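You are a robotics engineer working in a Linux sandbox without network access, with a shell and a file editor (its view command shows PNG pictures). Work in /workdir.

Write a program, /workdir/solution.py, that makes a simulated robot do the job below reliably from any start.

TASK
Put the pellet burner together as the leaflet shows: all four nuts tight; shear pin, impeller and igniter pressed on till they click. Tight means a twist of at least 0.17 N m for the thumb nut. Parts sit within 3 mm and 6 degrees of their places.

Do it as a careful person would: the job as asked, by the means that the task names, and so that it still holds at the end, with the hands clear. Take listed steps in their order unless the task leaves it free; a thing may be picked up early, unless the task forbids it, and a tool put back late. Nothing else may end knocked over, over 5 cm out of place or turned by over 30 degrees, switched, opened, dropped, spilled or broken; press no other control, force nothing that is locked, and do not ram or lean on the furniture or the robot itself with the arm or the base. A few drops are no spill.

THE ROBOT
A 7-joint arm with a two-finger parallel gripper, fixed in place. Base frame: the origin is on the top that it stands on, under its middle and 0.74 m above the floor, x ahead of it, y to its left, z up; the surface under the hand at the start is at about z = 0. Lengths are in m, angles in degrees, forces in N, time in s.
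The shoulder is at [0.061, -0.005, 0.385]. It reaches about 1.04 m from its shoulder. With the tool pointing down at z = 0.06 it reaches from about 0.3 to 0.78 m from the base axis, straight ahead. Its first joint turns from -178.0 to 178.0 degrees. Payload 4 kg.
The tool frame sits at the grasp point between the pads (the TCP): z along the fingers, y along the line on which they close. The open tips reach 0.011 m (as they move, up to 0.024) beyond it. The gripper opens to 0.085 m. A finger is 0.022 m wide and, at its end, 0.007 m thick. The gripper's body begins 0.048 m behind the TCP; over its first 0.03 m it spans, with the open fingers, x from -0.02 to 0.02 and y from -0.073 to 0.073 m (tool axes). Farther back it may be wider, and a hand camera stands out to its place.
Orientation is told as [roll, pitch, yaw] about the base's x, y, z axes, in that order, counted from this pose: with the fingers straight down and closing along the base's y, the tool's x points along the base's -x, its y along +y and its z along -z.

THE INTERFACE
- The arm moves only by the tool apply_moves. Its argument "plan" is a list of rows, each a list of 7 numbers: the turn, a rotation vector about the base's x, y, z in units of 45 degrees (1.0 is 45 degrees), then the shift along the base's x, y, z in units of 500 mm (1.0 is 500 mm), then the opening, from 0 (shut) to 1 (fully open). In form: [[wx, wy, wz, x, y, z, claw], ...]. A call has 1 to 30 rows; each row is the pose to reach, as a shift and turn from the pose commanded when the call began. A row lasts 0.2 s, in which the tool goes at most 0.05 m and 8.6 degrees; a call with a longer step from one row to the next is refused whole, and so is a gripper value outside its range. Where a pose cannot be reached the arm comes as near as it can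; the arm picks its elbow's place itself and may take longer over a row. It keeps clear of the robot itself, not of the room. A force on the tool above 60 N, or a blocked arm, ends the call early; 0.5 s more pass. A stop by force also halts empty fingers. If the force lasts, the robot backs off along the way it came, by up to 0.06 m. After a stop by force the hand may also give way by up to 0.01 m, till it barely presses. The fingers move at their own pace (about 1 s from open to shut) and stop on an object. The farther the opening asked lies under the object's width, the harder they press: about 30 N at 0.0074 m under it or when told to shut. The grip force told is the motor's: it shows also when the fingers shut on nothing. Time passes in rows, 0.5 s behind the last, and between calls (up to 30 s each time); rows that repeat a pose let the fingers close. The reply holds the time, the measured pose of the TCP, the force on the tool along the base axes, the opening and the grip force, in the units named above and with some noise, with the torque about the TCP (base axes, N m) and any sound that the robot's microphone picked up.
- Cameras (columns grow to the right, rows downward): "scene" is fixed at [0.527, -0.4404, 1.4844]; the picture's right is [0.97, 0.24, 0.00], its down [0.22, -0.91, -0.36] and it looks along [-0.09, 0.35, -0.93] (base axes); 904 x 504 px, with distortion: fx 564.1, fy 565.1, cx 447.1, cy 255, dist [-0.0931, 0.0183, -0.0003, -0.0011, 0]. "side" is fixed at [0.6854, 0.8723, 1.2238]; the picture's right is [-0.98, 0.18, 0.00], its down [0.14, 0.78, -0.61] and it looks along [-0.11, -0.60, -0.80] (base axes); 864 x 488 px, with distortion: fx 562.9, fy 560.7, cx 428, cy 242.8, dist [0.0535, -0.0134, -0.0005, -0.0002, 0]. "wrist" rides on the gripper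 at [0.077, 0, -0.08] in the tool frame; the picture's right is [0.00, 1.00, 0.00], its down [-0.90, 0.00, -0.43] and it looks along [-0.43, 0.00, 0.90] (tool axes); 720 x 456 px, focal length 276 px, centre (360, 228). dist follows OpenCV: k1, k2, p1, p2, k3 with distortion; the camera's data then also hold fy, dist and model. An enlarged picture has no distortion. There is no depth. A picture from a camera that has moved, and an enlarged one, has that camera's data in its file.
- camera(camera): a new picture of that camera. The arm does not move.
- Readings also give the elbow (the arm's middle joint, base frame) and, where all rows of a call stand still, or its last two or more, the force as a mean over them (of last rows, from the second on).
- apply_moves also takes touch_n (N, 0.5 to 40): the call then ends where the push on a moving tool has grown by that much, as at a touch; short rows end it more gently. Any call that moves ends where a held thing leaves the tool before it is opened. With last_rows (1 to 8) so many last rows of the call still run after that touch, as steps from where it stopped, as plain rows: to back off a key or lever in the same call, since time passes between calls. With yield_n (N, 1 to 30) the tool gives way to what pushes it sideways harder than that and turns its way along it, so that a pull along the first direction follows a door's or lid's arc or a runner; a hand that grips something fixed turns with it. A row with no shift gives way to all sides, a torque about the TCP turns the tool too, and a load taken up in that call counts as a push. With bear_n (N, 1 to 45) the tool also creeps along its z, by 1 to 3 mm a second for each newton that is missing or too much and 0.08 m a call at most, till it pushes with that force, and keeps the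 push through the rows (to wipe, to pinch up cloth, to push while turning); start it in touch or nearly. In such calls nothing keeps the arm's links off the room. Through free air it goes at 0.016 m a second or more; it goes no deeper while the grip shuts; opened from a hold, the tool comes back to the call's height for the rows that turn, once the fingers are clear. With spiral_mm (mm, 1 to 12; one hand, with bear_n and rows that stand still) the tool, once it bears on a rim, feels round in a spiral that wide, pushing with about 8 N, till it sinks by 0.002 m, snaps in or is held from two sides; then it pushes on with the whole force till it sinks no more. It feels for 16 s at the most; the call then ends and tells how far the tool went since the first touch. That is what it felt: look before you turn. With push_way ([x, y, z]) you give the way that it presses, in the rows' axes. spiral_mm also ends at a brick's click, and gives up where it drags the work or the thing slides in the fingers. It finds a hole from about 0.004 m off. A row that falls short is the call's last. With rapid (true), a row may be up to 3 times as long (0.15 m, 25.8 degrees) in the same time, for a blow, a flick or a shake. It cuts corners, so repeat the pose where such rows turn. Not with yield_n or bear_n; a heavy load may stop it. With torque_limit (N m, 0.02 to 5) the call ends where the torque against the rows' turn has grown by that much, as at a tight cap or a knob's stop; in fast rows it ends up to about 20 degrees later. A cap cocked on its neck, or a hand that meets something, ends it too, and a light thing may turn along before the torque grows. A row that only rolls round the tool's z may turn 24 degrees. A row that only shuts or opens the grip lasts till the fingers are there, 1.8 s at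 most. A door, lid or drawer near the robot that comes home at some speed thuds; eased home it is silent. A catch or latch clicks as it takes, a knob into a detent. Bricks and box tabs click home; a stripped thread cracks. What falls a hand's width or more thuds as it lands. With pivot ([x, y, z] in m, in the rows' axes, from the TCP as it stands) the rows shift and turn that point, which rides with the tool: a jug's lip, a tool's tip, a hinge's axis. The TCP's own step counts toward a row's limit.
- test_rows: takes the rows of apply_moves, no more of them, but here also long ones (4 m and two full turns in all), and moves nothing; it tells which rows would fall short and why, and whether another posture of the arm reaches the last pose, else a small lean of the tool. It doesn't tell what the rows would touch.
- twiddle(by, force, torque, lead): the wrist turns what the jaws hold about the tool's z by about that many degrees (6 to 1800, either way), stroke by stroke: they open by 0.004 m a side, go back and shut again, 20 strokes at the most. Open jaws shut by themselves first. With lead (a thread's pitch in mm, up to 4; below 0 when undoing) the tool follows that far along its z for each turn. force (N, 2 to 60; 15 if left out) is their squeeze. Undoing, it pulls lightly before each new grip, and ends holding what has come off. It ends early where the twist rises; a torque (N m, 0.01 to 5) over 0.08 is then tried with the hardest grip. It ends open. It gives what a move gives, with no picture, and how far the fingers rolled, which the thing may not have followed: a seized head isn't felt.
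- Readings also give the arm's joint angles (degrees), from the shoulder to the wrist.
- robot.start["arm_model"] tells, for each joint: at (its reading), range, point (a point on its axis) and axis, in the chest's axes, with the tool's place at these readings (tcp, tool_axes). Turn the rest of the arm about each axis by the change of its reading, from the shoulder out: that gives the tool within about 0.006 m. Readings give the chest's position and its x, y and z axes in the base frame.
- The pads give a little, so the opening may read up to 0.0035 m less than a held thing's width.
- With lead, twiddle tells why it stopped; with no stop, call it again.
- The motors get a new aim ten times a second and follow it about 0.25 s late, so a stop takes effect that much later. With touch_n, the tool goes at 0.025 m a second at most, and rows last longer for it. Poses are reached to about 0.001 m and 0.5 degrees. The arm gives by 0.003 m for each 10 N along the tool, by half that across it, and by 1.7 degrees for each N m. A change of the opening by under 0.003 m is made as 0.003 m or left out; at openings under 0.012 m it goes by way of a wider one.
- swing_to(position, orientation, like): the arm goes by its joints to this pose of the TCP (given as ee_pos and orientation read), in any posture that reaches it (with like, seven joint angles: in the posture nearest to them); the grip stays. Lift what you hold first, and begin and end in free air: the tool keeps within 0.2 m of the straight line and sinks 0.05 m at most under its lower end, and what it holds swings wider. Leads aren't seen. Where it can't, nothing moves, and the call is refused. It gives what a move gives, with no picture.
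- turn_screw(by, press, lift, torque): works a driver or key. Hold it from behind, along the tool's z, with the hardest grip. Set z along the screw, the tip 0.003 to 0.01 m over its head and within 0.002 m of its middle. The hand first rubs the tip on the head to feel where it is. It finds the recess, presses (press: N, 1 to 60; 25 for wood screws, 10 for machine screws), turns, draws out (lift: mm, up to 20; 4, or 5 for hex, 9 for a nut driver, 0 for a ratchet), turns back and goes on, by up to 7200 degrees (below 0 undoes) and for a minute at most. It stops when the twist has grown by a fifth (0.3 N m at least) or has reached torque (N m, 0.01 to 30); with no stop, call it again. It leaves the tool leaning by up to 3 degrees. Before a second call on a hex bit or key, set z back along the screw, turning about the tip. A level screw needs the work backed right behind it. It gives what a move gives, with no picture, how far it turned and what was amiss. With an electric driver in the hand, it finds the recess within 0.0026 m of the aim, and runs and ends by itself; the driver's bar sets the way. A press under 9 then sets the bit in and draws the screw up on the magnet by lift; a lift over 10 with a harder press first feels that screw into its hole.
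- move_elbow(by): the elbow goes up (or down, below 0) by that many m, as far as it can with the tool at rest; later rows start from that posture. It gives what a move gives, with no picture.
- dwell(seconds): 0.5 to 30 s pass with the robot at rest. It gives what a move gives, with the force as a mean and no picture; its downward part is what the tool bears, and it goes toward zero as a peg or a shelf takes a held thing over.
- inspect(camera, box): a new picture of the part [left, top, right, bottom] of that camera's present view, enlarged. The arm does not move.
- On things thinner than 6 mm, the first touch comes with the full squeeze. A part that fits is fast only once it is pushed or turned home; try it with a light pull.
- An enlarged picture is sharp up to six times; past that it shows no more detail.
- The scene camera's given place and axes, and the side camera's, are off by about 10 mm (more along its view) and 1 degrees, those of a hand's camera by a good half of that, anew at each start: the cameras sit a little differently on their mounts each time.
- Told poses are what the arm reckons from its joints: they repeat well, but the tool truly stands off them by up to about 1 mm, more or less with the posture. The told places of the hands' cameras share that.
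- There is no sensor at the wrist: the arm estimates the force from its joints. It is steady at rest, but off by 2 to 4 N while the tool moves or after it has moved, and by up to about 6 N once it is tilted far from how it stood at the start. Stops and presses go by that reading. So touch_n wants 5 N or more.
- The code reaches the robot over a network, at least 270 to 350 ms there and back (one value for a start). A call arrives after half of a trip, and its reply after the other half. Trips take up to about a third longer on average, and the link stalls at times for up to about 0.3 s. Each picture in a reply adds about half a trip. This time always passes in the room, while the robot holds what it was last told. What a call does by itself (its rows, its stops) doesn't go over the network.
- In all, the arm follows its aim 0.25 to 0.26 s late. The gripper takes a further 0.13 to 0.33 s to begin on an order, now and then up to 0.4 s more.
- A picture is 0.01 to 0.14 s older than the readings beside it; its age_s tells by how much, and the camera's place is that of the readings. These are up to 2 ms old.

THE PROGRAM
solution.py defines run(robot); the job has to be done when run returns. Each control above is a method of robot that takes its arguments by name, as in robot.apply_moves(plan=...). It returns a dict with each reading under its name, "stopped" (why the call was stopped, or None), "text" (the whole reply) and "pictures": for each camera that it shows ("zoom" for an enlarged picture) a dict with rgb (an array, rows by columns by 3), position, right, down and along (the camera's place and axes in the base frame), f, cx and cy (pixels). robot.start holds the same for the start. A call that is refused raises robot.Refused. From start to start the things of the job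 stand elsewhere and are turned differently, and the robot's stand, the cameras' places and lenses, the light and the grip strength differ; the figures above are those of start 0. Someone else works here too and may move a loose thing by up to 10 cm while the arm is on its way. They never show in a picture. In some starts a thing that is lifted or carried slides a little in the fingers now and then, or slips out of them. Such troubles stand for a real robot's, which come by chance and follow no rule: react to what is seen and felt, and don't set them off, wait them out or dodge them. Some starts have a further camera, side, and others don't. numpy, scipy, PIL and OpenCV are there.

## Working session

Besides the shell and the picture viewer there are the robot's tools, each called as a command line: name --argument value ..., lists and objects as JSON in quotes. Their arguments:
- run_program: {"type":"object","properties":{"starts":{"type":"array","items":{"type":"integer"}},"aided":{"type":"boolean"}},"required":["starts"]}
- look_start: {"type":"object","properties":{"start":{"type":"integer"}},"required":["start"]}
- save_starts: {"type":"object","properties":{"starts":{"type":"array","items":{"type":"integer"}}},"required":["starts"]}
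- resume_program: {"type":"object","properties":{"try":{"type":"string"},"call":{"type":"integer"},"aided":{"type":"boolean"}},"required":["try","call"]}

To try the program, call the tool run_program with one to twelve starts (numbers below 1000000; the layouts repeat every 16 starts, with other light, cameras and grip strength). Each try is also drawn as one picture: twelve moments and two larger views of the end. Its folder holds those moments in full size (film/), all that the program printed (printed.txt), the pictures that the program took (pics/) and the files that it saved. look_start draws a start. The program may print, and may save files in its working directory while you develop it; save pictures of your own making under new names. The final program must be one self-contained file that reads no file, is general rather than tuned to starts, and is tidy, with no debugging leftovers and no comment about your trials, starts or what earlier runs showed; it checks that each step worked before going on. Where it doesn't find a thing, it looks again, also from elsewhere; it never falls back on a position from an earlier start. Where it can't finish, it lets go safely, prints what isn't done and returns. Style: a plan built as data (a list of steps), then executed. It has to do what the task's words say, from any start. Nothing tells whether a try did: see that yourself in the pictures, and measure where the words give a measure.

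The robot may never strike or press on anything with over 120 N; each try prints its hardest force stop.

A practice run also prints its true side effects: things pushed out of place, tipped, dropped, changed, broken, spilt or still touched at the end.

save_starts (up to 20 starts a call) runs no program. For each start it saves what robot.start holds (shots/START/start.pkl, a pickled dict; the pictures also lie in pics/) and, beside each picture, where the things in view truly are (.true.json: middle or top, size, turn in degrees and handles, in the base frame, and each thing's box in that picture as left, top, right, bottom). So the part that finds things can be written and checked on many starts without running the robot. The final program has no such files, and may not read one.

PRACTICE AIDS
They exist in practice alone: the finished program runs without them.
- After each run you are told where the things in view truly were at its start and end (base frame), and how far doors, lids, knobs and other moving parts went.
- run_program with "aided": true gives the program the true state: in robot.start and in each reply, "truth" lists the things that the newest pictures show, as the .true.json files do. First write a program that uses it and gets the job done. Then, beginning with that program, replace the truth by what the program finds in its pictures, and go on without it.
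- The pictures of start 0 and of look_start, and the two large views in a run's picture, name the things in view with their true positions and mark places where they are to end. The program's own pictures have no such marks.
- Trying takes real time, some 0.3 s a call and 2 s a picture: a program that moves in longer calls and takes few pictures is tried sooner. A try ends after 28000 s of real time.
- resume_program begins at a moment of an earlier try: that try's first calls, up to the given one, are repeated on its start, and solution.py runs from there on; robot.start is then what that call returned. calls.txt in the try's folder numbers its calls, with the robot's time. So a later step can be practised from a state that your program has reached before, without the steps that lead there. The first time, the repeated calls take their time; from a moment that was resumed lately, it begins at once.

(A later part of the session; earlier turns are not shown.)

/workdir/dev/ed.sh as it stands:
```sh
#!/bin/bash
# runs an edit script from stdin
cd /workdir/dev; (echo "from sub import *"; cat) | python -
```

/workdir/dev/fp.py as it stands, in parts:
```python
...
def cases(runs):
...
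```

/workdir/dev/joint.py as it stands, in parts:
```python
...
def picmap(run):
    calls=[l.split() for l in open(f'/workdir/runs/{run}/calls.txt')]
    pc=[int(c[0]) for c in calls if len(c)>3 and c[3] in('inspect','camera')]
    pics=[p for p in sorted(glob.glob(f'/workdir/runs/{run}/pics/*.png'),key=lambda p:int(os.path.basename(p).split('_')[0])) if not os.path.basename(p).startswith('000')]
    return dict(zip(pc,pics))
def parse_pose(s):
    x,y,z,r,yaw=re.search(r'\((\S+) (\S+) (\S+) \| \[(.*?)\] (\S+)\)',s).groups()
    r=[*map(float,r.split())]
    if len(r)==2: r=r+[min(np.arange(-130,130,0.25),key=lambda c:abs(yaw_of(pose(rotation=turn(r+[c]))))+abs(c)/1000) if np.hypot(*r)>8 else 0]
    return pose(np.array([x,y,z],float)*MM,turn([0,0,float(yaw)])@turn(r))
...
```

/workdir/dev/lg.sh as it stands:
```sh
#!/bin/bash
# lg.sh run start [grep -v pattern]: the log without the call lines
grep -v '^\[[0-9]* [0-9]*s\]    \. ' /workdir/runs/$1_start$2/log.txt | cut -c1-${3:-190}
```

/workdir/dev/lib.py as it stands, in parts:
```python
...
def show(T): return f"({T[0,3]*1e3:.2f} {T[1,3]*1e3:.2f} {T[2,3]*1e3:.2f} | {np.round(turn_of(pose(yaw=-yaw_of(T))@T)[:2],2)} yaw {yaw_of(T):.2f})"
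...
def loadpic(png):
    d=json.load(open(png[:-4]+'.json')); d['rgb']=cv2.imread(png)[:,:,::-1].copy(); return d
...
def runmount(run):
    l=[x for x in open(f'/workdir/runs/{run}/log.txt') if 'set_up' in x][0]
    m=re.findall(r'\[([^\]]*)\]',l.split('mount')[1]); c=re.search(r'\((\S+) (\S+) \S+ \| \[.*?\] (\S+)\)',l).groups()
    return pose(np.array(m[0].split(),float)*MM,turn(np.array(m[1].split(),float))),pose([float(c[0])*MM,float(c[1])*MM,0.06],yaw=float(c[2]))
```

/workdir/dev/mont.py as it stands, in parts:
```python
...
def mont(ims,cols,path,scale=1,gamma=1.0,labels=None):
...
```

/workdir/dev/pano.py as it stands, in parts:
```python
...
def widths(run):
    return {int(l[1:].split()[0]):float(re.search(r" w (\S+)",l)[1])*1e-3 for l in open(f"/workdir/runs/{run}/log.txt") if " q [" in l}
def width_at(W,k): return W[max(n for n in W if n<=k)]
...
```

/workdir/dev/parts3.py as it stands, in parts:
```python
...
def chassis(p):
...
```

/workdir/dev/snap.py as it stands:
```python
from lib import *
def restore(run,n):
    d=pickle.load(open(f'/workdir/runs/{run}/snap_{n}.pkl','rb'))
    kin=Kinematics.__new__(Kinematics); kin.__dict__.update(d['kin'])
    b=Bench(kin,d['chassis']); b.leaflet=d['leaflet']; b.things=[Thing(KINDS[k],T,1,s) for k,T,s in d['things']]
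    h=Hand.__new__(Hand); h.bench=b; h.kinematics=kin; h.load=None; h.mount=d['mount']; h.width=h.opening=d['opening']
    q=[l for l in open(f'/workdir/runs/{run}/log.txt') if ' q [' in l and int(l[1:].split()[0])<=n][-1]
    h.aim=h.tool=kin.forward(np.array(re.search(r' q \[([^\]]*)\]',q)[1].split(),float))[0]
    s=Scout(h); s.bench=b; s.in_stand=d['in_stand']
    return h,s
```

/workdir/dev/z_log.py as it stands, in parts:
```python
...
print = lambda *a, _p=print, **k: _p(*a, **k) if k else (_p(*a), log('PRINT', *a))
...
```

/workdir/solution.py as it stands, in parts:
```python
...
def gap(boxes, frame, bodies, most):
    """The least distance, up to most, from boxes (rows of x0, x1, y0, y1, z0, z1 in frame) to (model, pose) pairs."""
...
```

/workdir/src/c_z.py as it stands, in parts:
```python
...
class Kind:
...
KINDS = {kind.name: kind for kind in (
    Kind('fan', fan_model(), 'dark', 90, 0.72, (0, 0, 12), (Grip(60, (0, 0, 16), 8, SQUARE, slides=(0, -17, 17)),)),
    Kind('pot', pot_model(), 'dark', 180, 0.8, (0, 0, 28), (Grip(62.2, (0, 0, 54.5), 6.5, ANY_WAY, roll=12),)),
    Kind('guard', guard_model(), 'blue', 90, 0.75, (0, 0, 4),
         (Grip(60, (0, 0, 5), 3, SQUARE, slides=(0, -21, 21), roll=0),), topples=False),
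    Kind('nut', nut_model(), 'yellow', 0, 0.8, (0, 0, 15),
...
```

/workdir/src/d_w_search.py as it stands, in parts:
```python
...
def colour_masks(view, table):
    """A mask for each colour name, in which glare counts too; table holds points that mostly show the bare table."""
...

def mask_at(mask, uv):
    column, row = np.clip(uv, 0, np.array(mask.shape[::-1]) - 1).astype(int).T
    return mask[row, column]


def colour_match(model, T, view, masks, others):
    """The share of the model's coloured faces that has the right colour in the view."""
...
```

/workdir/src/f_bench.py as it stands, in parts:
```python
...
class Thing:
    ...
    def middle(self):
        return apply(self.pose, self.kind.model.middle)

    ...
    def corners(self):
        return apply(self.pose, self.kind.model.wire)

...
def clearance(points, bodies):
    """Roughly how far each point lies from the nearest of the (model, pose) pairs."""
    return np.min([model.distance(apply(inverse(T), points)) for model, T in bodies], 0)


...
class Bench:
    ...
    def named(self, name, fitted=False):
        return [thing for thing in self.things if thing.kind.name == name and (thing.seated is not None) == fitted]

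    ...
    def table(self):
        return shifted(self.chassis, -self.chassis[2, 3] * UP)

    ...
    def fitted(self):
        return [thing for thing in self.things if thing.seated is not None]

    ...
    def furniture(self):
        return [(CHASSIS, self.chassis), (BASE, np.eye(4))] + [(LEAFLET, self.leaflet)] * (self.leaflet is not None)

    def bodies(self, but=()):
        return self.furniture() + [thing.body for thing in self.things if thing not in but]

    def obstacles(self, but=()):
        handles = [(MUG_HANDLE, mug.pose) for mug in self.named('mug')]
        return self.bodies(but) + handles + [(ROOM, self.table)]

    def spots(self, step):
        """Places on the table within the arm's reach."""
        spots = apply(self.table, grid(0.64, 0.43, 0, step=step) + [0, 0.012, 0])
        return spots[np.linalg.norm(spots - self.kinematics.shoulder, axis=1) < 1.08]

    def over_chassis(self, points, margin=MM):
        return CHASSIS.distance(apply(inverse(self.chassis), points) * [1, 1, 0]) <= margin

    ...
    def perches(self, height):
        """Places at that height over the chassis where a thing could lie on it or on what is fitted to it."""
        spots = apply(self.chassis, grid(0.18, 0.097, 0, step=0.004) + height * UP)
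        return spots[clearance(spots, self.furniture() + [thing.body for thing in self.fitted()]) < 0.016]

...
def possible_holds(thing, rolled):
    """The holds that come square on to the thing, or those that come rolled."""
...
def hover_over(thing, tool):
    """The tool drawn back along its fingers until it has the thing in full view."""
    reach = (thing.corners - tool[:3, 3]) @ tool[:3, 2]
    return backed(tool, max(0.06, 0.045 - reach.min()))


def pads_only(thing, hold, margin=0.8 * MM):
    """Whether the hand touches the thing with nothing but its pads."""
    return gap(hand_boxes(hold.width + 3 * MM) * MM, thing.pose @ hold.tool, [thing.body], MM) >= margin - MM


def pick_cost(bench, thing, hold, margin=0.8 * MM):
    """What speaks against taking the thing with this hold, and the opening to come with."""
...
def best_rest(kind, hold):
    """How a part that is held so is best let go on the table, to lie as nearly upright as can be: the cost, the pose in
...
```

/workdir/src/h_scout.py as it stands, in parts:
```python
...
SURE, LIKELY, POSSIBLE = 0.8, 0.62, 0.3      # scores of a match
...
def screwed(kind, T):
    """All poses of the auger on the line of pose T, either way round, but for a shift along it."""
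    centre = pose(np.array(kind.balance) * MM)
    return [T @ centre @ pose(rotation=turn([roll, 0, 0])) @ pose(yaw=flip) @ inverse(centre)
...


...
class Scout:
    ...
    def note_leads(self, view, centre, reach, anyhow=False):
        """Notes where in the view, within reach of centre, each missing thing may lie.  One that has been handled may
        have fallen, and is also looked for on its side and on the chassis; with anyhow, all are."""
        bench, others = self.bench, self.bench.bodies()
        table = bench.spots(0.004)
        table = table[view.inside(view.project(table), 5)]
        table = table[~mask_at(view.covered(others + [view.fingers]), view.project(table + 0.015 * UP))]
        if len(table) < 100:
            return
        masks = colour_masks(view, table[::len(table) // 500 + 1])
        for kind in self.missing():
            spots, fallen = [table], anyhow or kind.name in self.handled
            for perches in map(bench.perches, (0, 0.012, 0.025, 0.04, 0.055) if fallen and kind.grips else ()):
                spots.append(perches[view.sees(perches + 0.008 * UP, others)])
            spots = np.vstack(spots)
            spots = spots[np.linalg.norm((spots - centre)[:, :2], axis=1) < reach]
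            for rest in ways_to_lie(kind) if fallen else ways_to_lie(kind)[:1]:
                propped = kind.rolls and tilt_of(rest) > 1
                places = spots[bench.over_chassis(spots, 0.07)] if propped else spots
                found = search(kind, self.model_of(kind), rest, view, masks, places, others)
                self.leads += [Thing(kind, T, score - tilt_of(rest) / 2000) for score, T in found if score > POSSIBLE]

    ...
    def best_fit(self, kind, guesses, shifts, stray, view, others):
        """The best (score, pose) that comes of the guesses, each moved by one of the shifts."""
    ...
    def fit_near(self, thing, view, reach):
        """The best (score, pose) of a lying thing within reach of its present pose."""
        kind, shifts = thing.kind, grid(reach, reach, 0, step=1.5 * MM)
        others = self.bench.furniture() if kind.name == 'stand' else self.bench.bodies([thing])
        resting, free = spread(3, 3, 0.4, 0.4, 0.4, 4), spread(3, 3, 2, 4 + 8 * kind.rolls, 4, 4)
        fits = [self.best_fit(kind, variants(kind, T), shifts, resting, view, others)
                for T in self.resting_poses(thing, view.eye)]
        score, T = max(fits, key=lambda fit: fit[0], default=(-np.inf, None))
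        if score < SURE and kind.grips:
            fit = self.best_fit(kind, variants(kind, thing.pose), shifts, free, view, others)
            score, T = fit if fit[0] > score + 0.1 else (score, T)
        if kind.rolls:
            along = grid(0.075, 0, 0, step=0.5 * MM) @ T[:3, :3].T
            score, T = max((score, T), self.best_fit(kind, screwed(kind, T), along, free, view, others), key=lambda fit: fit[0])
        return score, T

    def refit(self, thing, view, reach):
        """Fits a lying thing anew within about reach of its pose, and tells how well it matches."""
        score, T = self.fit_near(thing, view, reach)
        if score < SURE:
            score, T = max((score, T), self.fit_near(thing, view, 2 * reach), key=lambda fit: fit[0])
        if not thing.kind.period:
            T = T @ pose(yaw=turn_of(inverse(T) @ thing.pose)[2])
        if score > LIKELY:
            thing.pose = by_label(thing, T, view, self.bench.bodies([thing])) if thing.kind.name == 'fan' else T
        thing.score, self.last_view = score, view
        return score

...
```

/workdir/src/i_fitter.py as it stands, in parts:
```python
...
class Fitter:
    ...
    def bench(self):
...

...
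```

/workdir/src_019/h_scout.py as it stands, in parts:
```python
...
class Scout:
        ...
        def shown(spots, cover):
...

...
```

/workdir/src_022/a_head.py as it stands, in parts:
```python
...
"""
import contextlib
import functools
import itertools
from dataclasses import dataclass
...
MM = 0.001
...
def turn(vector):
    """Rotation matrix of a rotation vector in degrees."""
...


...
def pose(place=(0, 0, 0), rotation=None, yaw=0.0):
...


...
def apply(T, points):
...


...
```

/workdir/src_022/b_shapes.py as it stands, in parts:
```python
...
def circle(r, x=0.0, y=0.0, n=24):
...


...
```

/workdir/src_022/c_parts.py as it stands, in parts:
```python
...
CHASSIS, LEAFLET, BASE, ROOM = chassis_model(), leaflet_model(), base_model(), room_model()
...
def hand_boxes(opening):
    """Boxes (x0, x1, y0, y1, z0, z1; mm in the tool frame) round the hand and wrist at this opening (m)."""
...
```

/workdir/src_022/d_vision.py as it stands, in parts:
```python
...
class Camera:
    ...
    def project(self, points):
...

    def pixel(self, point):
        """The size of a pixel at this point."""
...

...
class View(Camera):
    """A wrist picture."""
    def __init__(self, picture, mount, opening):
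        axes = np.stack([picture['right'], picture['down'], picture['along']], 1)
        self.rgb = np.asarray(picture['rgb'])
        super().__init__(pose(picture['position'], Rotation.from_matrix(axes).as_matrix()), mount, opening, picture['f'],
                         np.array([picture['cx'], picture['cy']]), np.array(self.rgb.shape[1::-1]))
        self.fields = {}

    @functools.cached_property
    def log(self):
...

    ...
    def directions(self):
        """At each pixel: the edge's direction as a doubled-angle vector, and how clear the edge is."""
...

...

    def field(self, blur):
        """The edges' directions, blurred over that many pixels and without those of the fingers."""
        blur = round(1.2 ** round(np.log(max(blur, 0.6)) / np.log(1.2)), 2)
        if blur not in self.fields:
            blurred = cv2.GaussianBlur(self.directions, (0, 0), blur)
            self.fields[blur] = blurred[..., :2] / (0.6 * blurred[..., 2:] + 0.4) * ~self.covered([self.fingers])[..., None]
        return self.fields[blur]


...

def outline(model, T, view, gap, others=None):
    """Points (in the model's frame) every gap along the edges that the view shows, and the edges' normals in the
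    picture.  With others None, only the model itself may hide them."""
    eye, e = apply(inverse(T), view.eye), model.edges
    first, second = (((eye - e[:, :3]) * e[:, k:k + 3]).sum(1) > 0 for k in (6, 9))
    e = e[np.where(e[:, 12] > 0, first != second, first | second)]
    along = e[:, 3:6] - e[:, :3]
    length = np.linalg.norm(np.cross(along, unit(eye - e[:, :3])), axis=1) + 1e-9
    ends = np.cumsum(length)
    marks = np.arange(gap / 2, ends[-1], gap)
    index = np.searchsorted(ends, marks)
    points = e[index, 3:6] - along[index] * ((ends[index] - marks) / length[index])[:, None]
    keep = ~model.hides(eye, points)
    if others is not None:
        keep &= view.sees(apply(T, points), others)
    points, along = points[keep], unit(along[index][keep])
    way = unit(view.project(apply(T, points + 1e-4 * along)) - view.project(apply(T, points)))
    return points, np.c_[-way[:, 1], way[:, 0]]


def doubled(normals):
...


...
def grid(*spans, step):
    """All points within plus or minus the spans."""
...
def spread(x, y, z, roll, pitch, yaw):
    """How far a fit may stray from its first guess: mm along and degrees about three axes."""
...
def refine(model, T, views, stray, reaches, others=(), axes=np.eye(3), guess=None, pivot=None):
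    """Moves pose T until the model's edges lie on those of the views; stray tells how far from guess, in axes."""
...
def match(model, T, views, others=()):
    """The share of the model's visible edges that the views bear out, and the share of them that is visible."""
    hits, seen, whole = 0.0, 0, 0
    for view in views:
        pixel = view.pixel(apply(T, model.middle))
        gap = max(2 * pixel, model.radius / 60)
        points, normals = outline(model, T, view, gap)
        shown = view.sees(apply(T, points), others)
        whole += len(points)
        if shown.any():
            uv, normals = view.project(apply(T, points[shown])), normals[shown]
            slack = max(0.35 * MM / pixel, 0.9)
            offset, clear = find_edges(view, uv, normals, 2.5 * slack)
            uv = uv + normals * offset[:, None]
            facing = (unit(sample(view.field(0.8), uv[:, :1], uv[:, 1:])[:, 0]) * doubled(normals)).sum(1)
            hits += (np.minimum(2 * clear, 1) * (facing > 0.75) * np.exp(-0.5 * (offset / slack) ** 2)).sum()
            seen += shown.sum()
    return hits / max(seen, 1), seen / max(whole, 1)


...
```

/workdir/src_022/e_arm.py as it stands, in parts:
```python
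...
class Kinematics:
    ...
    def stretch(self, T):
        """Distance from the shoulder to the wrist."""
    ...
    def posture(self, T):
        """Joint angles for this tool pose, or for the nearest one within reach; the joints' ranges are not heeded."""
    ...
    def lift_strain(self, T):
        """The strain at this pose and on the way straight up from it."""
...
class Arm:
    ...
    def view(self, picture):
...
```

View /tmp/m.png

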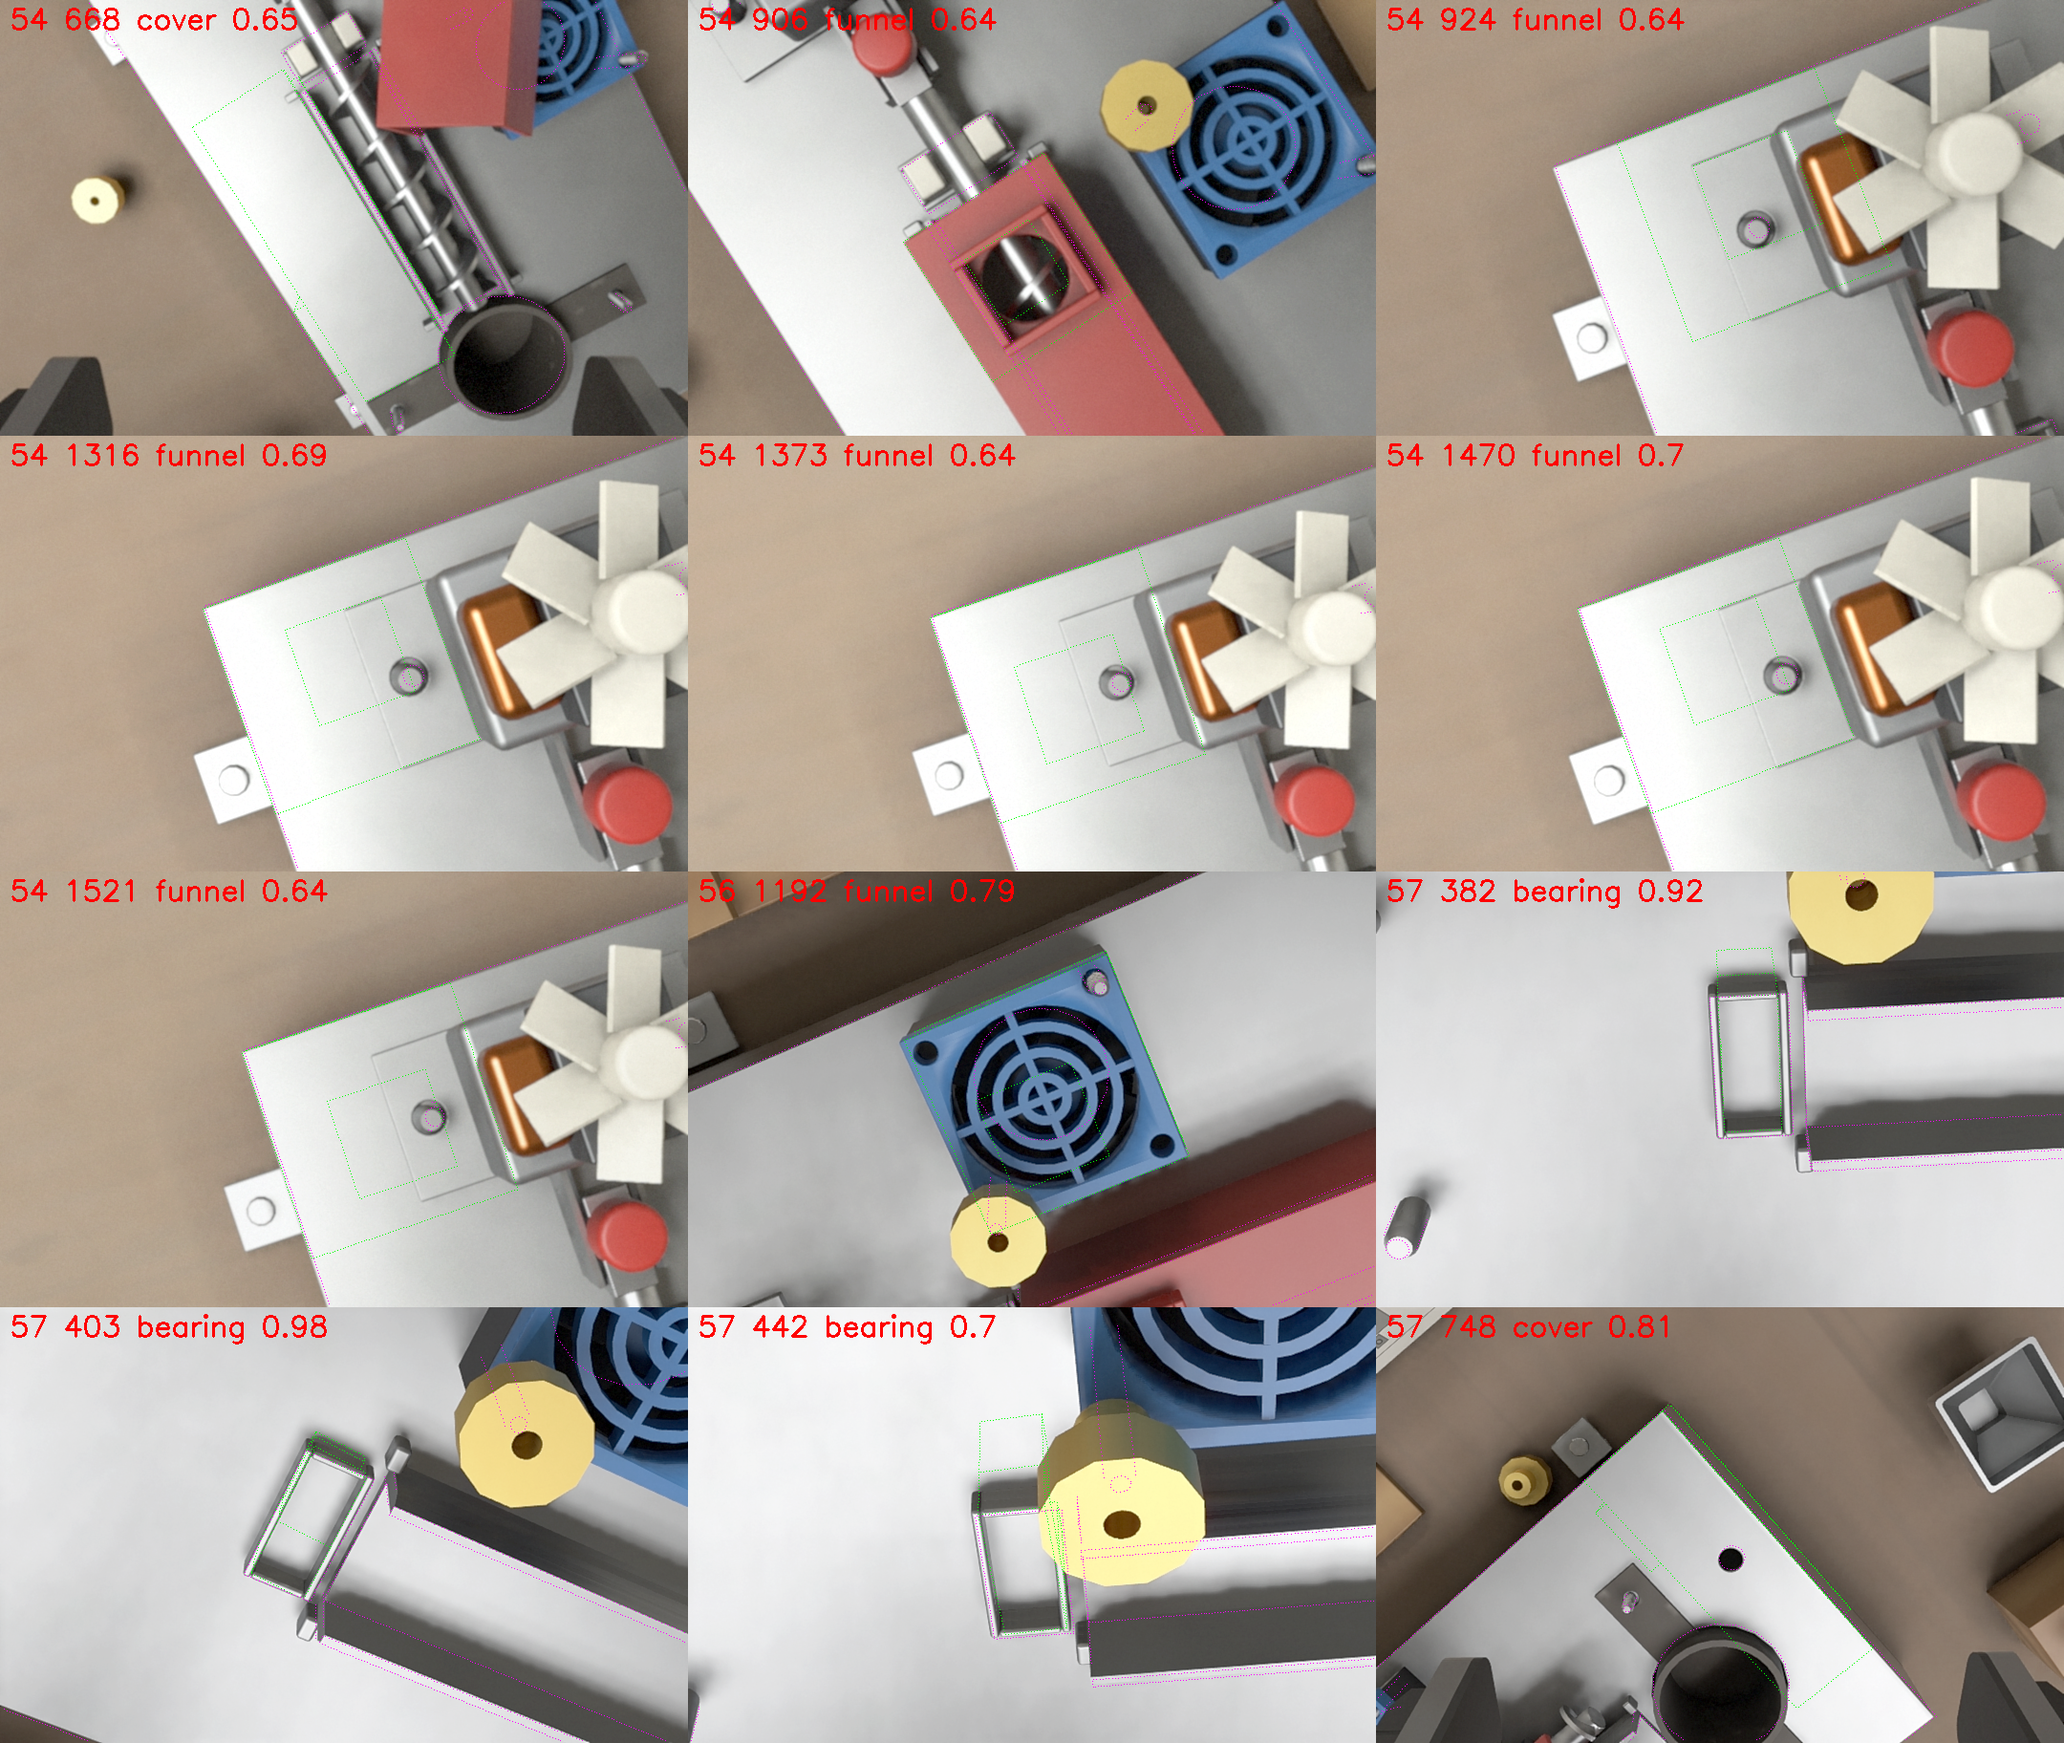

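```bash
cd /workdir; dev/ed.sh <<'E'
sub('src/d_vision.py','''        self.fields = {}

''','''        self.fields, self.wiped = {}, np.zeros(self.rgb.shape[:2], bool)

''')
sub('src/d_vision.py','''    def field(self, blur):
''','''    def wipe(self, things):
        """Takes out the edges that the (model, pose) pairs account for, so that nothing else is seen in them."""
        ways = np.float32(circle(1, n=8))
        likest, masks = (self.directions[..., :2] @ ways.T).argmax(2), np.zeros((len(ways), *self.wiped.shape), np.uint8)
        for model, T in things:
            points, normals = outline(model, T, self, 2 * MM, [other for other in things if other[0] is not model])
            for point, alike in zip(apply(T, points), doubled(normals) @ ways.T > 0.6):
                for k in np.flatnonzero(alike):
                    cv2.circle(masks[k], np.int32(self.project(point)).tolist(), round(2.5 * MM / self.pixel(point)), 1, -1)
        self.fields, self.wiped = {}, np.take_along_axis(masks, likest[None], 0)[0] > 0
        self.directions[self.wiped] = 0
        return self

    def field(self, blur):
''')
sub('src/d_vision.py','''    hits, seen, whole = 0.0, 0, 0
''','''    hits, moot, seen, whole = 0.0, 0, 0, 0
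''')
sub('src/d_vision.py','''            hits += (np.minimum(2 * clear, 1) * (facing > 0.75) * np.exp(-0.5 * (offset / slack) ** 2)).sum()
            seen += shown.sum()
    return hits / max(seen, 1), seen / max(whole, 1)
''','''            wiped = mask_at(view.wiped, uv)
            hits += (np.minimum(2 * clear, 1) * (facing > 0.75) * ~wiped * np.exp(-0.5 * (offset / slack) ** 2)).sum()
            moot, seen = moot + wiped.sum(), seen + shown.sum()
    return hits / max(seen - 0.7 * moot, 1), seen / max(whole, 1)
''')
sub('src/d_w_search.py','''def mask_at(mask, uv):
    column, row = np.clip(uv, 0, np.array(mask.shape[::-1]) - 1).astype(int).T
    return mask[row, column]


''','')
sub('src/d_vision.py','''def outline(model,''','''def mask_at(mask, uv):
    column, row = np.clip(uv, 0, np.array(mask.shape[::-1]) - 1).astype(int).T
    return mask[row, column]


def outline(model,''')
sub('src/f_bench.py','''    def obstacles(self, but=()):
''','''    def burner(self, but=()):
        """The chassis and what is on it."""
        on_it = [thing for thing in self.things if thing not in but and self.over_chassis(thing.middle[None])[0]]
        return [(CHASSIS, self.chassis)] + [thing.body for thing in on_it]

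    def obstacles(self, but=()):
''')
sub('src/f_bench.py','''        return spots[clearance(spots, self.furniture() + [thing.body for thing in self.fitted()]) < 0.016]''','''        return spots[clearance(spots, self.burner()) < 0.016]''')
sub('src/f_bench.py','where a thing could lie on it or on what is fitted to it.','where a thing could lie on it or on what it bears.')
E
grep -n "def circle" -A5 src/b_shapes.py; cd dev; cat > fp2.py <<'E'
from fp import *
for run,n,K,T,v,b,sc,err in cases(sorted(glob.glob('/workdir/runs/023_*'))):
    o=b.bodies(); T=refine(K.model,T,[v],spread(1,1,1,1,1,1),(1.5,1),o); a=match(K.model,T,[v],o)[0]/K.usual; t0=time.process_time(); v.wipe(b.burner()); dt=time.process_time()-t0
    if a>0.5: print('TRUE ' if err<6 else 'FALSE',run[-2:],n,K.name,f'{a:.2f} {match(K.model,T,[v],o)[0]/K.usual:.2f} err {err:.0f} {dt:.1f}s')
E
python fp2.py | sort | awk '{k=$1 $2 $4; c[k]++; if (c[k]<=7) print}' | cut -c1-50 | paste - - -
```

```text
21:def circle(r, x=0.0, y=0.0, n=24):
22-    a = np.arange(n) * 2 * np.pi / n
23-    return np.c_[x + r * np.cos(a), y + r * np.sin(a)]
24-
25-
26-def rect(x0, x1, y0, y1):
FALSE 52 369 bearing 0.89 0.89 err 7 0.0s	FALSE 52 369 bearing 0.97 0.97 err 8 0.1s	FALSE 53 71 fan 0.72 0.73 err 25 0.0s
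FALSE 53 71 fan 0.82 0.84 err 26 0.0s	FALSE 54 1316 funnel 0.69 0.23 err 412 0.1s	FALSE 54 1316 funnel 0.69 0.24 err 412 0.1s
FALSE 54 1373 funnel 0.64 0.14 err 416 0.1s	FALSE 54 1373 funnel 0.76 0.22 err 413 0.1s	FALSE 54 1376 funnel 0.58 0.19 err 420 0.1s
FALSE 54 1470 funnel 0.67 0.24 err 411 0.1s	FALSE 54 1470 funnel 0.69 0.24 err 412 0.1s	FALSE 54 668 cover 0.70 0.01 err 118 0.1s
FALSE 55 112 pot 0.64 0.58 err 9 0.1s	FALSE 55 112 pot 0.68 0.67 err 22 0.1s	FALSE 55 112 pot 0.75 0.74 err 7 0.1s
FALSE 56 1192 funnel 0.80 0.03 err 467 0.1s	FALSE 56 1195 funnel 0.69 0.18 err 476 0.1s	FALSE 56 1258 nut 0.81 0.00 err 16 0.1s
FALSE 57 382 bearing 0.82 0.35 err 163 0.0s	FALSE 57 382 bearing 0.92 0.32 err 165 0.0s	FALSE 57 382 bearing 0.96 0.32 err 160 0.0s
FALSE 57 382 bearing 0.97 0.31 err 160 0.1s	FALSE 57 382 bearing 0.99 0.23 err 161 0.0s	FALSE 57 385 bearing 0.80 0.37 err 153 0.1s
FALSE 57 388 bearing 0.96 0.23 err 160 0.0s	FALSE 57 482 motor 0.84 0.91 err 8 0.1s	FALSE 57 748 cover 0.78 0.51 err 173 0.1s
FALSE 57 79 fan 0.88 0.80 err 26 0.0s	TRUE  52 134 guard 1.21 1.19 err 1 0.0s	TRUE  52 137 guard 1.20 1.18 err 1 0.1s
TRUE  52 141 guard 1.20 1.18 err 1 0.0s	TRUE  52 369 bearing 0.88 0.88 err 1 0.0s	TRUE  52 369 bearing 1.14 1.13 err 1 0.0s
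TRUE  52 372 bearing 1.02 1.01 err 1 0.0s	TRUE  52 376 bearing 1.11 1.02 err 1 0.1s	TRUE  52 467 auger 1.13 1.10 err 1 0.1s
TRUE  52 470 auger 1.16 1.15 err 2 0.1s	TRUE  52 474 auger 1.07 1.04 err 3 0.1s	TRUE  53 498 cover 0.70 0.61 err 5 0.1s
TRUE  53 501 cover 0.92 0.91 err 1 0.1s	TRUE  53 505 cover 0.94 0.86 err 0 0.1s	TRUE  53 71 fan 1.18 1.18 err 1 0.0s
TRUE  53 71 fan 1.18 1.18 err 1 0.0s	TRUE  53 74 fan 1.13 1.13 err 1 0.1s	TRUE  53 78 fan 1.16 1.07 err 1 0.1s
TRUE  54 374 pin 0.98 1.02 err 1 0.1s	TRUE  54 377 pin 1.06 1.03 err 1 0.1s	TRUE  54 381 pin 1.09 1.05 err 2 0.1s
TRUE  54 395 pin 1.02 1.00 err 2 0.1s	TRUE  54 418 pot 0.94 0.90 err 2 0.1s	TRUE  54 422 pot 1.01 0.98 err 1 0.1s
TRUE  54 502 pin 1.07 1.07 err 1 0.1s	TRUE  54 505 pin 1.01 1.01 err 1 0.1s	TRUE  54 509 pin 1.06 1.06 err 2 0.1s
TRUE  54 740 cover 0.86 0.87 err 2 0.1s	TRUE  54 743 cover 0.83 0.82 err 1 0.1s	TRUE  54 747 cover 0.94 0.92 err 2 0.1s
TRUE  54 773 pot 0.86 0.84 err 1 0.1s	TRUE  54 777 pot 0.94 0.90 err 1 0.1s	TRUE  55 115 pot 0.72 0.72 err 4 0.0s
TRUE  55 119 pot 1.07 1.07 err 2 0.1s	TRUE  55 220 guard 1.21 1.21 err 1 0.0s	TRUE  55 220 guard 1.21 1.21 err 1 0.0s
TRUE  55 223 guard 1.19 1.18 err 1 0.0s	TRUE  55 227 guard 1.20 1.21 err 0 0.0s	TRUE  56 111 pot 0.81 0.79 err 1 0.0s
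TRUE  56 114 pot 0.73 0.71 err 1 0.1s	TRUE  56 118 pot 0.75 0.72 err 1 0.1s	TRUE  56 1258 nut 1.05 0.09 err 5 0.1s
TRUE  56 1261 nut 1.10 0.00 err 3 0.1s	TRUE  57 482 motor 1.04 1.04 err 1 0.1s	TRUE  57 485 motor 1.02 1.01 err 1 0.1s
TRUE  57 514 auger 1.15 1.16 err 2 0.1s	TRUE  57 517 auger 1.04 1.07 err 2 0.1s	TRUE  57 520 auger 1.11 1.10 err 1 0.1s
TRUE  57 523 auger 1.05 1.00 err 2 0.1s	TRUE  57 526 auger 1.15 1.14 err 2 0.1s	TRUE  57 529 auger 1.14 1.14 err 1 0.1s
TRUE  57 532 auger 1.04 1.04 err 2 0.1s	TRUE  57 79 fan 1.19 1.17 err 1 0.0s	TRUE  57 79 fan 1.19 1.17 err 1 0.0s
TRUE  57 82 fan 1.08 1.07 err 1 0.0s		
```

```bash
cd /workdir; dev/ed.sh <<'E'
cut('src/d_vision.py','    def wipe(self, things):','    def field(self, blur):','''    def without(self, things):
        """The view without the edges that the (model, pose) pairs account for, so that nothing else is seen in these."""
        ways = np.float32(circle(1, n=8))
        likest, masks = (self.directions[..., :2] @ ways.T).argmax(2), np.zeros((len(ways), *self.wiped.shape), np.uint8)
        for model, T in things:
            points, normals = outline(model, T, self, 2 * MM, [other for other in things if other[0] is not model])
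            for point, alike in zip(apply(T, points), doubled(normals) @ ways.T > 0.6):
                for k in np.flatnonzero(alike):
                    cv2.circle(masks[k], np.int32(self.project(point)).tolist(), round(2.5 * MM / self.pixel(point)), 1, -1)
        view = copy.copy(self)
        view.fields, view.wiped = {}, np.take_along_axis(masks, likest[None], 0)[0] > 0
        view.directions = self.directions * ~view.wiped[..., None]
        return view

''')
sub('src/a_head.py','import contextlib\n','import contextlib\nimport copy\n')
sub('src/h_scout.py','''        score, T = self.fit_near(thing, view, reach)
''','''        view = view.without(self.bench.burner([thing]))
        score, T = self.fit_near(thing, view, reach)
''')
sub('src/h_scout.py','''        masks = colour_masks(view, table[::len(table) // 500 + 1])
''','''        view, masks = view.without(bench.burner()), colour_masks(view, table[::len(table) // 500 + 1])
''')
E
sed -n 1,22p src/a_head.py; cd dev; cat > fp3.py <<'E'
from fp import *
import collections
R=collections.defaultdict(list)
for d in sorted(glob.glob('/workdir/runs/022_*'))[4:10]:
    run=os.path.basename(d); mount,ch=runmount(run); pm=picmap(run); W=widths(run); snaps=sorted(int(re.findall(r'snap_(\d+)',f)[0]) for f in glob.glob(d+'/snap_*'))
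    for l in open(d+'/log.txt'):
        m=re.match(r'\[(\d+) \d+s\] check sits (\w+) (\d\.\d+)',l)
        if not m or int(m[1]) not in pm: continue
        n=int(m[1]); h,s=restore(run,max(k for k in snaps if k<n)); b=s.bench; T=b.chassis@parse_pose(l); K=KINDS[m[2]]
        b.things=[t for t in b.things if t.kind is not K or (t.seated is not None and K.count>1)]
        v=View(loadpic(pm[n]),mount,width_at(W,n)); o=b.bodies(); T=refine(K.model,T,[v],spread(2,2,1,1,1,1),(2.5,1.5,1),o)
        R[K.name].append(f"{match(K.model,T,[v],o)[0]/K.usual:.2f}>{match(K.model,T,[v.without(b.burner())],o)[0]/K.usual:.2f}")
for k in R: print(k,*R[k][:9])
E
python fp3.py
```

```text
"""Assembles the pellet burner as its leaflet shows.

Every part is found by fitting an edge model to wrist-camera pictures, picked up, measured again in the
fingers, lined up with its seat and set down by touch.  Lengths are in m (models in mm), angles in degrees.
"""
import contextlib
import copy
import functools
import itertools
from dataclasses import dataclass

import cv2
import numpy as np
from scipy.optimize import least_squares
from scipy.spatial import ConvexHull
from scipy.spatial.transform import Rotation

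MM = 0.001
UP = np.array([0.0, 0.0, 1.0])


# ---------------------------------------------------------------- poses
fan 1.21>1.15 1.10>1.07 0.98>0.98 1.10>1.09 1.04>1.00 1.12>1.10 1.18>1.14
pot 1.10>1.10 1.14>1.11 1.11>1.01 1.11>1.11 1.11>1.04 1.07>0.97 1.13>1.07 1.11>1.07
guard 1.21>0.96 1.20>0.92 1.16>0.92 1.16>0.96 1.20>0.99 1.17>0.96 1.20>0.96
nut 1.21>1.03 1.14>1.07 1.22>1.18 1.21>1.18 1.21>1.16 1.22>1.14 1.18>1.09 1.20>1.10 1.20>1.13
bearing 1.24>1.06 1.26>1.09 1.10>0.99 1.19>0.93 0.98>0.84 1.18>1.12 1.05>0.94
motor 1.09>1.08 1.05>1.05 1.05>1.04 1.09>1.08 0.93>0.92 1.13>1.10
auger 1.09>0.97 1.06>0.91 1.06>0.90 1.11>0.97 1.02>0.84 1.09>0.95
pin 1.14>1.08 1.12>0.93 1.05>0.80 1.07>0.91 1.17>0.92
cover 0.96>0.89 0.95>0.88 0.97>0.91 0.99>0.93 0.92>0.86 0.99>0.92
spreader 1.05>0.85 1.00>0.94 1.22>1.11 1.26>0.83 1.09>0.82 1.10>0.90 1.27>0.75 1.15>0.97 1.23>0.95
funnel 1.05>1.01 1.06>1.02 1.12>1.05 1.12>1.04 1.10>1.07 1.10>1.06 1.09>1.04 1.08>1.04 1.05>1.01
```

```bash
cd /workdir; dev/ed.sh <<'E'
sub('src/h_scout.py','''self.best_fit(kind, screwed(kind, T), along, free, view, others), key=lambda fit: fit[0])
''','''self.best_fit(kind, screwed(kind, T), along, free, view, others), key=lambda fit: fit[0])
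        elif POSSIBLE < score < 0.95 and kind.period:
            spun = [T @ pose(yaw=yaw) for yaw in range(-kind.period // 2, kind.period // 2, 6)]
            fit = self.best_fit(kind, spun, grid(3 * MM, 3 * MM, 0, step=1.5 * MM), resting, view, others)
            score, T = fit if fit[0] > score + 0.1 else (score, T)
''')
E
cd dev; cat > none.py <<'E'
from pano import *
from snap import restore
import collections
for run,n,name in (('023_start53',396,'motor'),('023_start57',0,'auger')):
    if not n: n=int([l for l in open(f'/workdir/runs/{run}/log.txt') if 'FIT auger' in l][3].split()[-1])
    h,s=restore(run,n); b=s.bench; th=b.named(name)[0]; print(n,show(th.pose),th.pose[2,:3],th.corners[:,2].min())
    for rolled in (0,1):
        C=collections.Counter()
        for hd in possible_holds(th,bool(rolled)):
            tool=th.pose@hd.coming
            why='rest' if np.isinf(best_rest(th.kind,hd)[0]) else 'pads' if not pads_only(th,hd) else 'kin' if np.isinf(b.kinematics.lift_strain(tool)+b.kinematics.lift_strain(hover_over(th,tool))) else 'gap' if np.isinf(pick_cost(b,th,hd)[0]) else 'ok'
            C[(round(hd.width*1e3),why)]+=1
        print(C)
    for r in th.kind.rests: print(r[2,:3].round(2),end=' ')
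    print()
E
python none.py; grep -n "pot\b.*023\|xx" /dev/null; dev/lg.sh 023 57 200 | sed -n '/DROP auger/,/GIVEUP/p' | grep -v "refit auger 0\.[0-5]" | cut -c1-190 | head -14
```

```text
396 (291.01 283.90 56.56 | [167.48   0.14] yaw 99.94) [-0.677  0.003 -0.736] 0.00022923264495844364
Counter({(43, 'pads'): 20, (49, 'pads'): 18, (49, 'kin'): 8})
Counter({(49, 'pads'): 108, (43, 'pads'): 64, (49, 'kin'): 46, (49, 'gap'): 2})
[0. 0. 1.] [ 1.   -0.   -0.01] [-1.  0.  0.] [-0.    0.92 -0.4 ] [-0.57 -0.74 -0.35] [-0.53  0.74 -0.41] [-0.   -0.91 -0.41] [-0.62  0.37 -0.69] [-0.68  0.   -0.73] [ 0.48  0.33 -0.81] [-0.    0.56 -0.83] [ 0.4  -0.4  -0.82] Traceback (most recent call last):
  File "/workdir/dev/none.py", line 5, in <module>
    if not n: n=int([l for l in open(f'/workdir/runs/{run}/log.txt') if 'FIT auger' in l][3].split()[-1])
                    ~~~~~~~~~~~~~~~~~~~~~~~~~~~~~~~~~~~~~~~~~~~~~~~~~~~~~~~~~~~~~~~~~~~~~^^^
IndexError: list index out of range
bash: dev/lg.sh: No such file or directory
```

```bash
cd /workdir; dev/lg.sh 023 57 200 | sed -n '/DROP auger/,/GIVEUP/p' | grep -v "refit auger 0\.[0-5]" | cut -c1-190 | head -14; cd dev; cat > none2.py <<'E'
from pano import *
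from snap import restore
h,s=restore('023_start53',396); b=s.bench; th=b.named('motor')[0]
for hd in possible_holds(th,False):
    tool=th.pose@hd.coming
    if pads_only(th,hd): print(round(hd.width*1e3),(tool[:3,2]).round(2),(tool[:3,0]).round(2),b.kinematics.posture(tool).round(),round(b.kinematics.stretch(tool),3),round(b.kinematics.stretch(hover_over(th,tool)),3))
pm=picmap('023_start57'); mont([loadpic(picmap('023_start53')[399])['rgb'],loadpic(pm[520])['rgb'],loadpic(pm[517])['rgb']],3,'/tmp/m.png',1,.8)
E
python none2.py
```

```text
[499 928s] DROP auger how 0.91 (280.7 22.8 170.4 | [0.1 0.1] -90.0)
[501 931s] PRINT auger: test drop
[504 934s] refit auger 0.60 (280.8 22.7 170.3 | [-0.1  0. ] -90.0) d[0. 0. 0.] r[0. 0. 0.] vs-truth [-32.26  -3.56  89.29] yaw -0 tilt 102 cpu 2
[511 949s] refit nut 1.07 (142.6 -85.8 0.0 | [-0.   0.2] -3.3) d[ 0.18  0.97 -0.04] r[ 0.1   0.05 -0.  ] vs-truth [ 0.59  0.18 -0.45] yaw -0 tilt 0 
[511 949s] refit rest 1.28 (461.0 -38.9 -0.4 | [-2.4  0.7] -90.0) d[ 0.46  0.78 -0.49] r[0.84 2.05 0.2 ]  
[511 949s] refit nut 1.10 (416.1 -178.0 23.1 | [-179.9   -0. ] -167.7) d[-0.09  0.96  0.01] r[-0.07  0.02 -0.  ] vs-truth [ 1.08 -0.02 -0.38] yaw 0 tilt 180 
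[514 968s] refit auger 1.16 (314.5 26.4 81.4 | [102.2  -0.2   0.2] -90.1) d[-9.38 12.74  4.01] r[  -1.1  -108.37   -1.03] vs-truth [1.36 0.06 0.72] yaw -0 tilt 102 
[517 975s] refit auger 1.05 (314.6 26.8 81.0 | [101.1  -0.2   0.3] -90.0) d[ 0.13  0.47 -0.4 ] r[-0.1   1.12  0.06] vs-truth [1.59 0.53 0.46] yaw -0 tilt 102 
[517 975s] look_round [280.74 -58.56 170.29] cpu 90
[517 975s] choose == auger NONE cpu 2
[520 984s] refit auger 1.11 (314.5 26.5 81.6 | [101.8  -0.1   0.1] -90.2) d[0.31 0.06 1.33] r[ 0.41 -0.74 -0.22] vs-truth [1.22 0.22 0.73] yaw -0 tilt 102 
[520 984s] choose == auger NONE 
[520 984s] PRINT auger: the auger can be neither held nor pushed
[520 984s] choose == auger NONE cpu 2
49 [-0.08  0.45 -0.89] [-0.16  0.87  0.46] [  25.   54.    0.  136. -122.   32. -160.] 0.293 0.28
49 [-0.1   0.6  -0.79] [-0.14  0.78  0.61] [  15.   61.    0.  136. -115.   42. -155.] 0.293 0.281
49 [-0.13  0.72 -0.68] [-0.12  0.67  0.74] [   6.   68.    0.  133. -105.   49. -152.] 0.309 0.299
49 [-0.13  0.72 -0.68] [-0.12  0.67  0.74] [   7.   67.    0.  133. -105.   50. -152.] 0.307 0.298
49 [-0.13  0.72 -0.68] [ 0.12 -0.67 -0.74] [   6.   68.    0.  133. -105.   49.   28.] 0.309 0.299
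49 [-0.13  0.72 -0.68] [ 0.12 -0.67 -0.74] [   7.   67.    0.  133. -105.   50.   28.] 0.307 0.298
49 [-0.1   0.6  -0.79] [ 0.14 -0.78 -0.61] [  15.   61.    0.  136. -115.   42.   25.] 0.293 0.281
49 [-0.08  0.45 -0.89] [ 0.16 -0.87 -0.46] [  25.   54.    0.  136. -122.   32.   20.] 0.293 0.28
```

View /tmp/m.png

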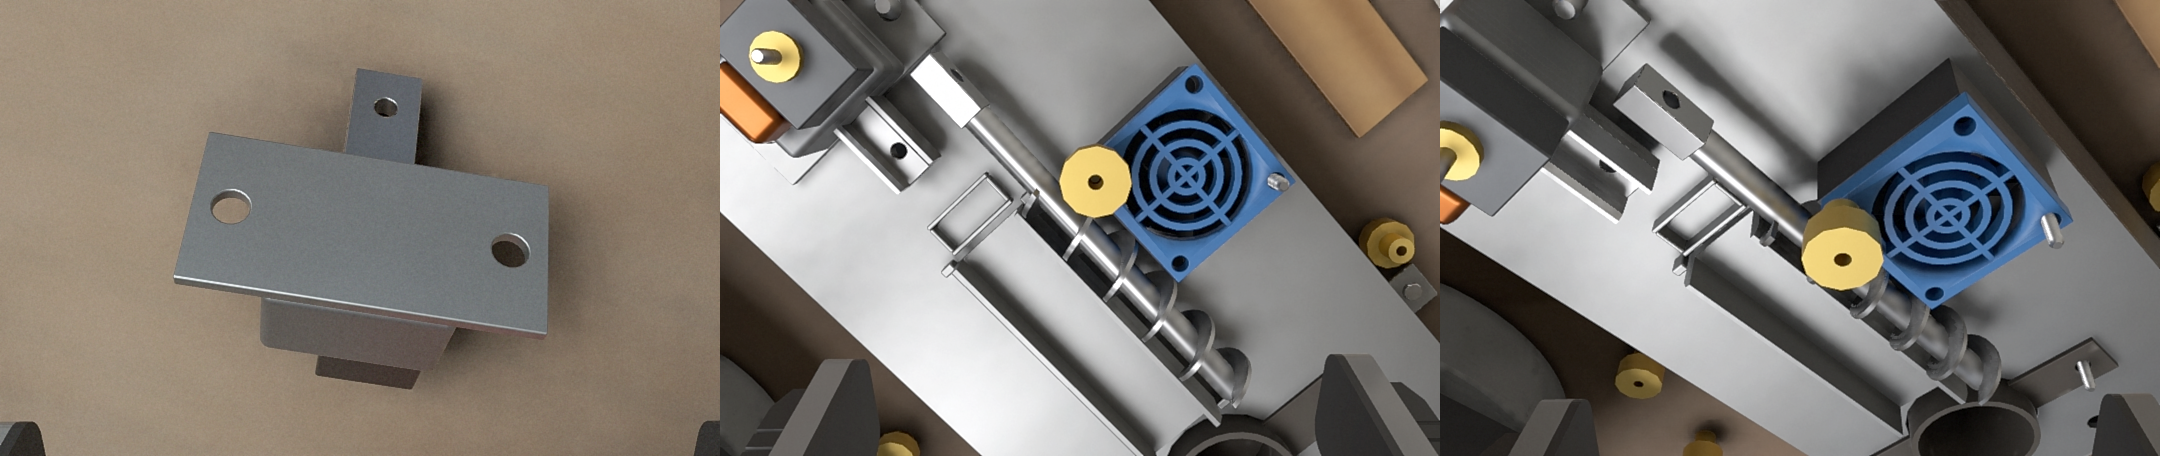

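```bash
cd /workdir/dev; cat > none3.py <<'E'
from pano import *
from snap import restore
import collections
h,s=restore('023_start57',[int(l.split()[-1]) for l in open('/workdir/runs/023_start57/log.txt') if 'FIT auger' in l][0]); b=s.bench; th=b.named('auger')[0]
th.pose=pose([.3145,.0265,.0816],turn([0,0,-90.2])@turn([101.8,0,0]))
for rolled in (0,1):
    C=collections.Counter()
    for hd in possible_holds(th,bool(rolled)):
        tool=th.pose@hd.coming
        why='rest' if np.isinf(best_rest(th.kind,hd)[0]) else 'pads' if not pads_only(th,hd) else 'kin' if np.isinf(b.kinematics.lift_strain(tool)+b.kinematics.lift_strain(hover_over(th,tool))) else 'gap' if np.isinf(pick_cost(b,th,hd)[0]) else 'ok'
        C[(round(hd.width*1e3),why)]+=1
        if why=='gap' and hd.width<0.02 and not rolled and C[(12,'gap')]%5==0: print(tool[:3,3].round(3),tool[:3,2].round(2),tool[:3,0].round(1),[(t.kind.name,round(g*1e3,1)) for t in b.things+[Thing(Kind('ch',CHASSIS,'',0,0),b.chassis)] for g in [gap(hand_boxes(0.018)*MM,tool,[t.body],0.005)] if g<0.003 and t is not th])
    print(C)
E
python none3.py
```

```text
Counter({(26, 'gap'): 22, (26, 'kin'): 22})
Counter({(26, 'gap'): 47, (26, 'kin'): 43})
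```

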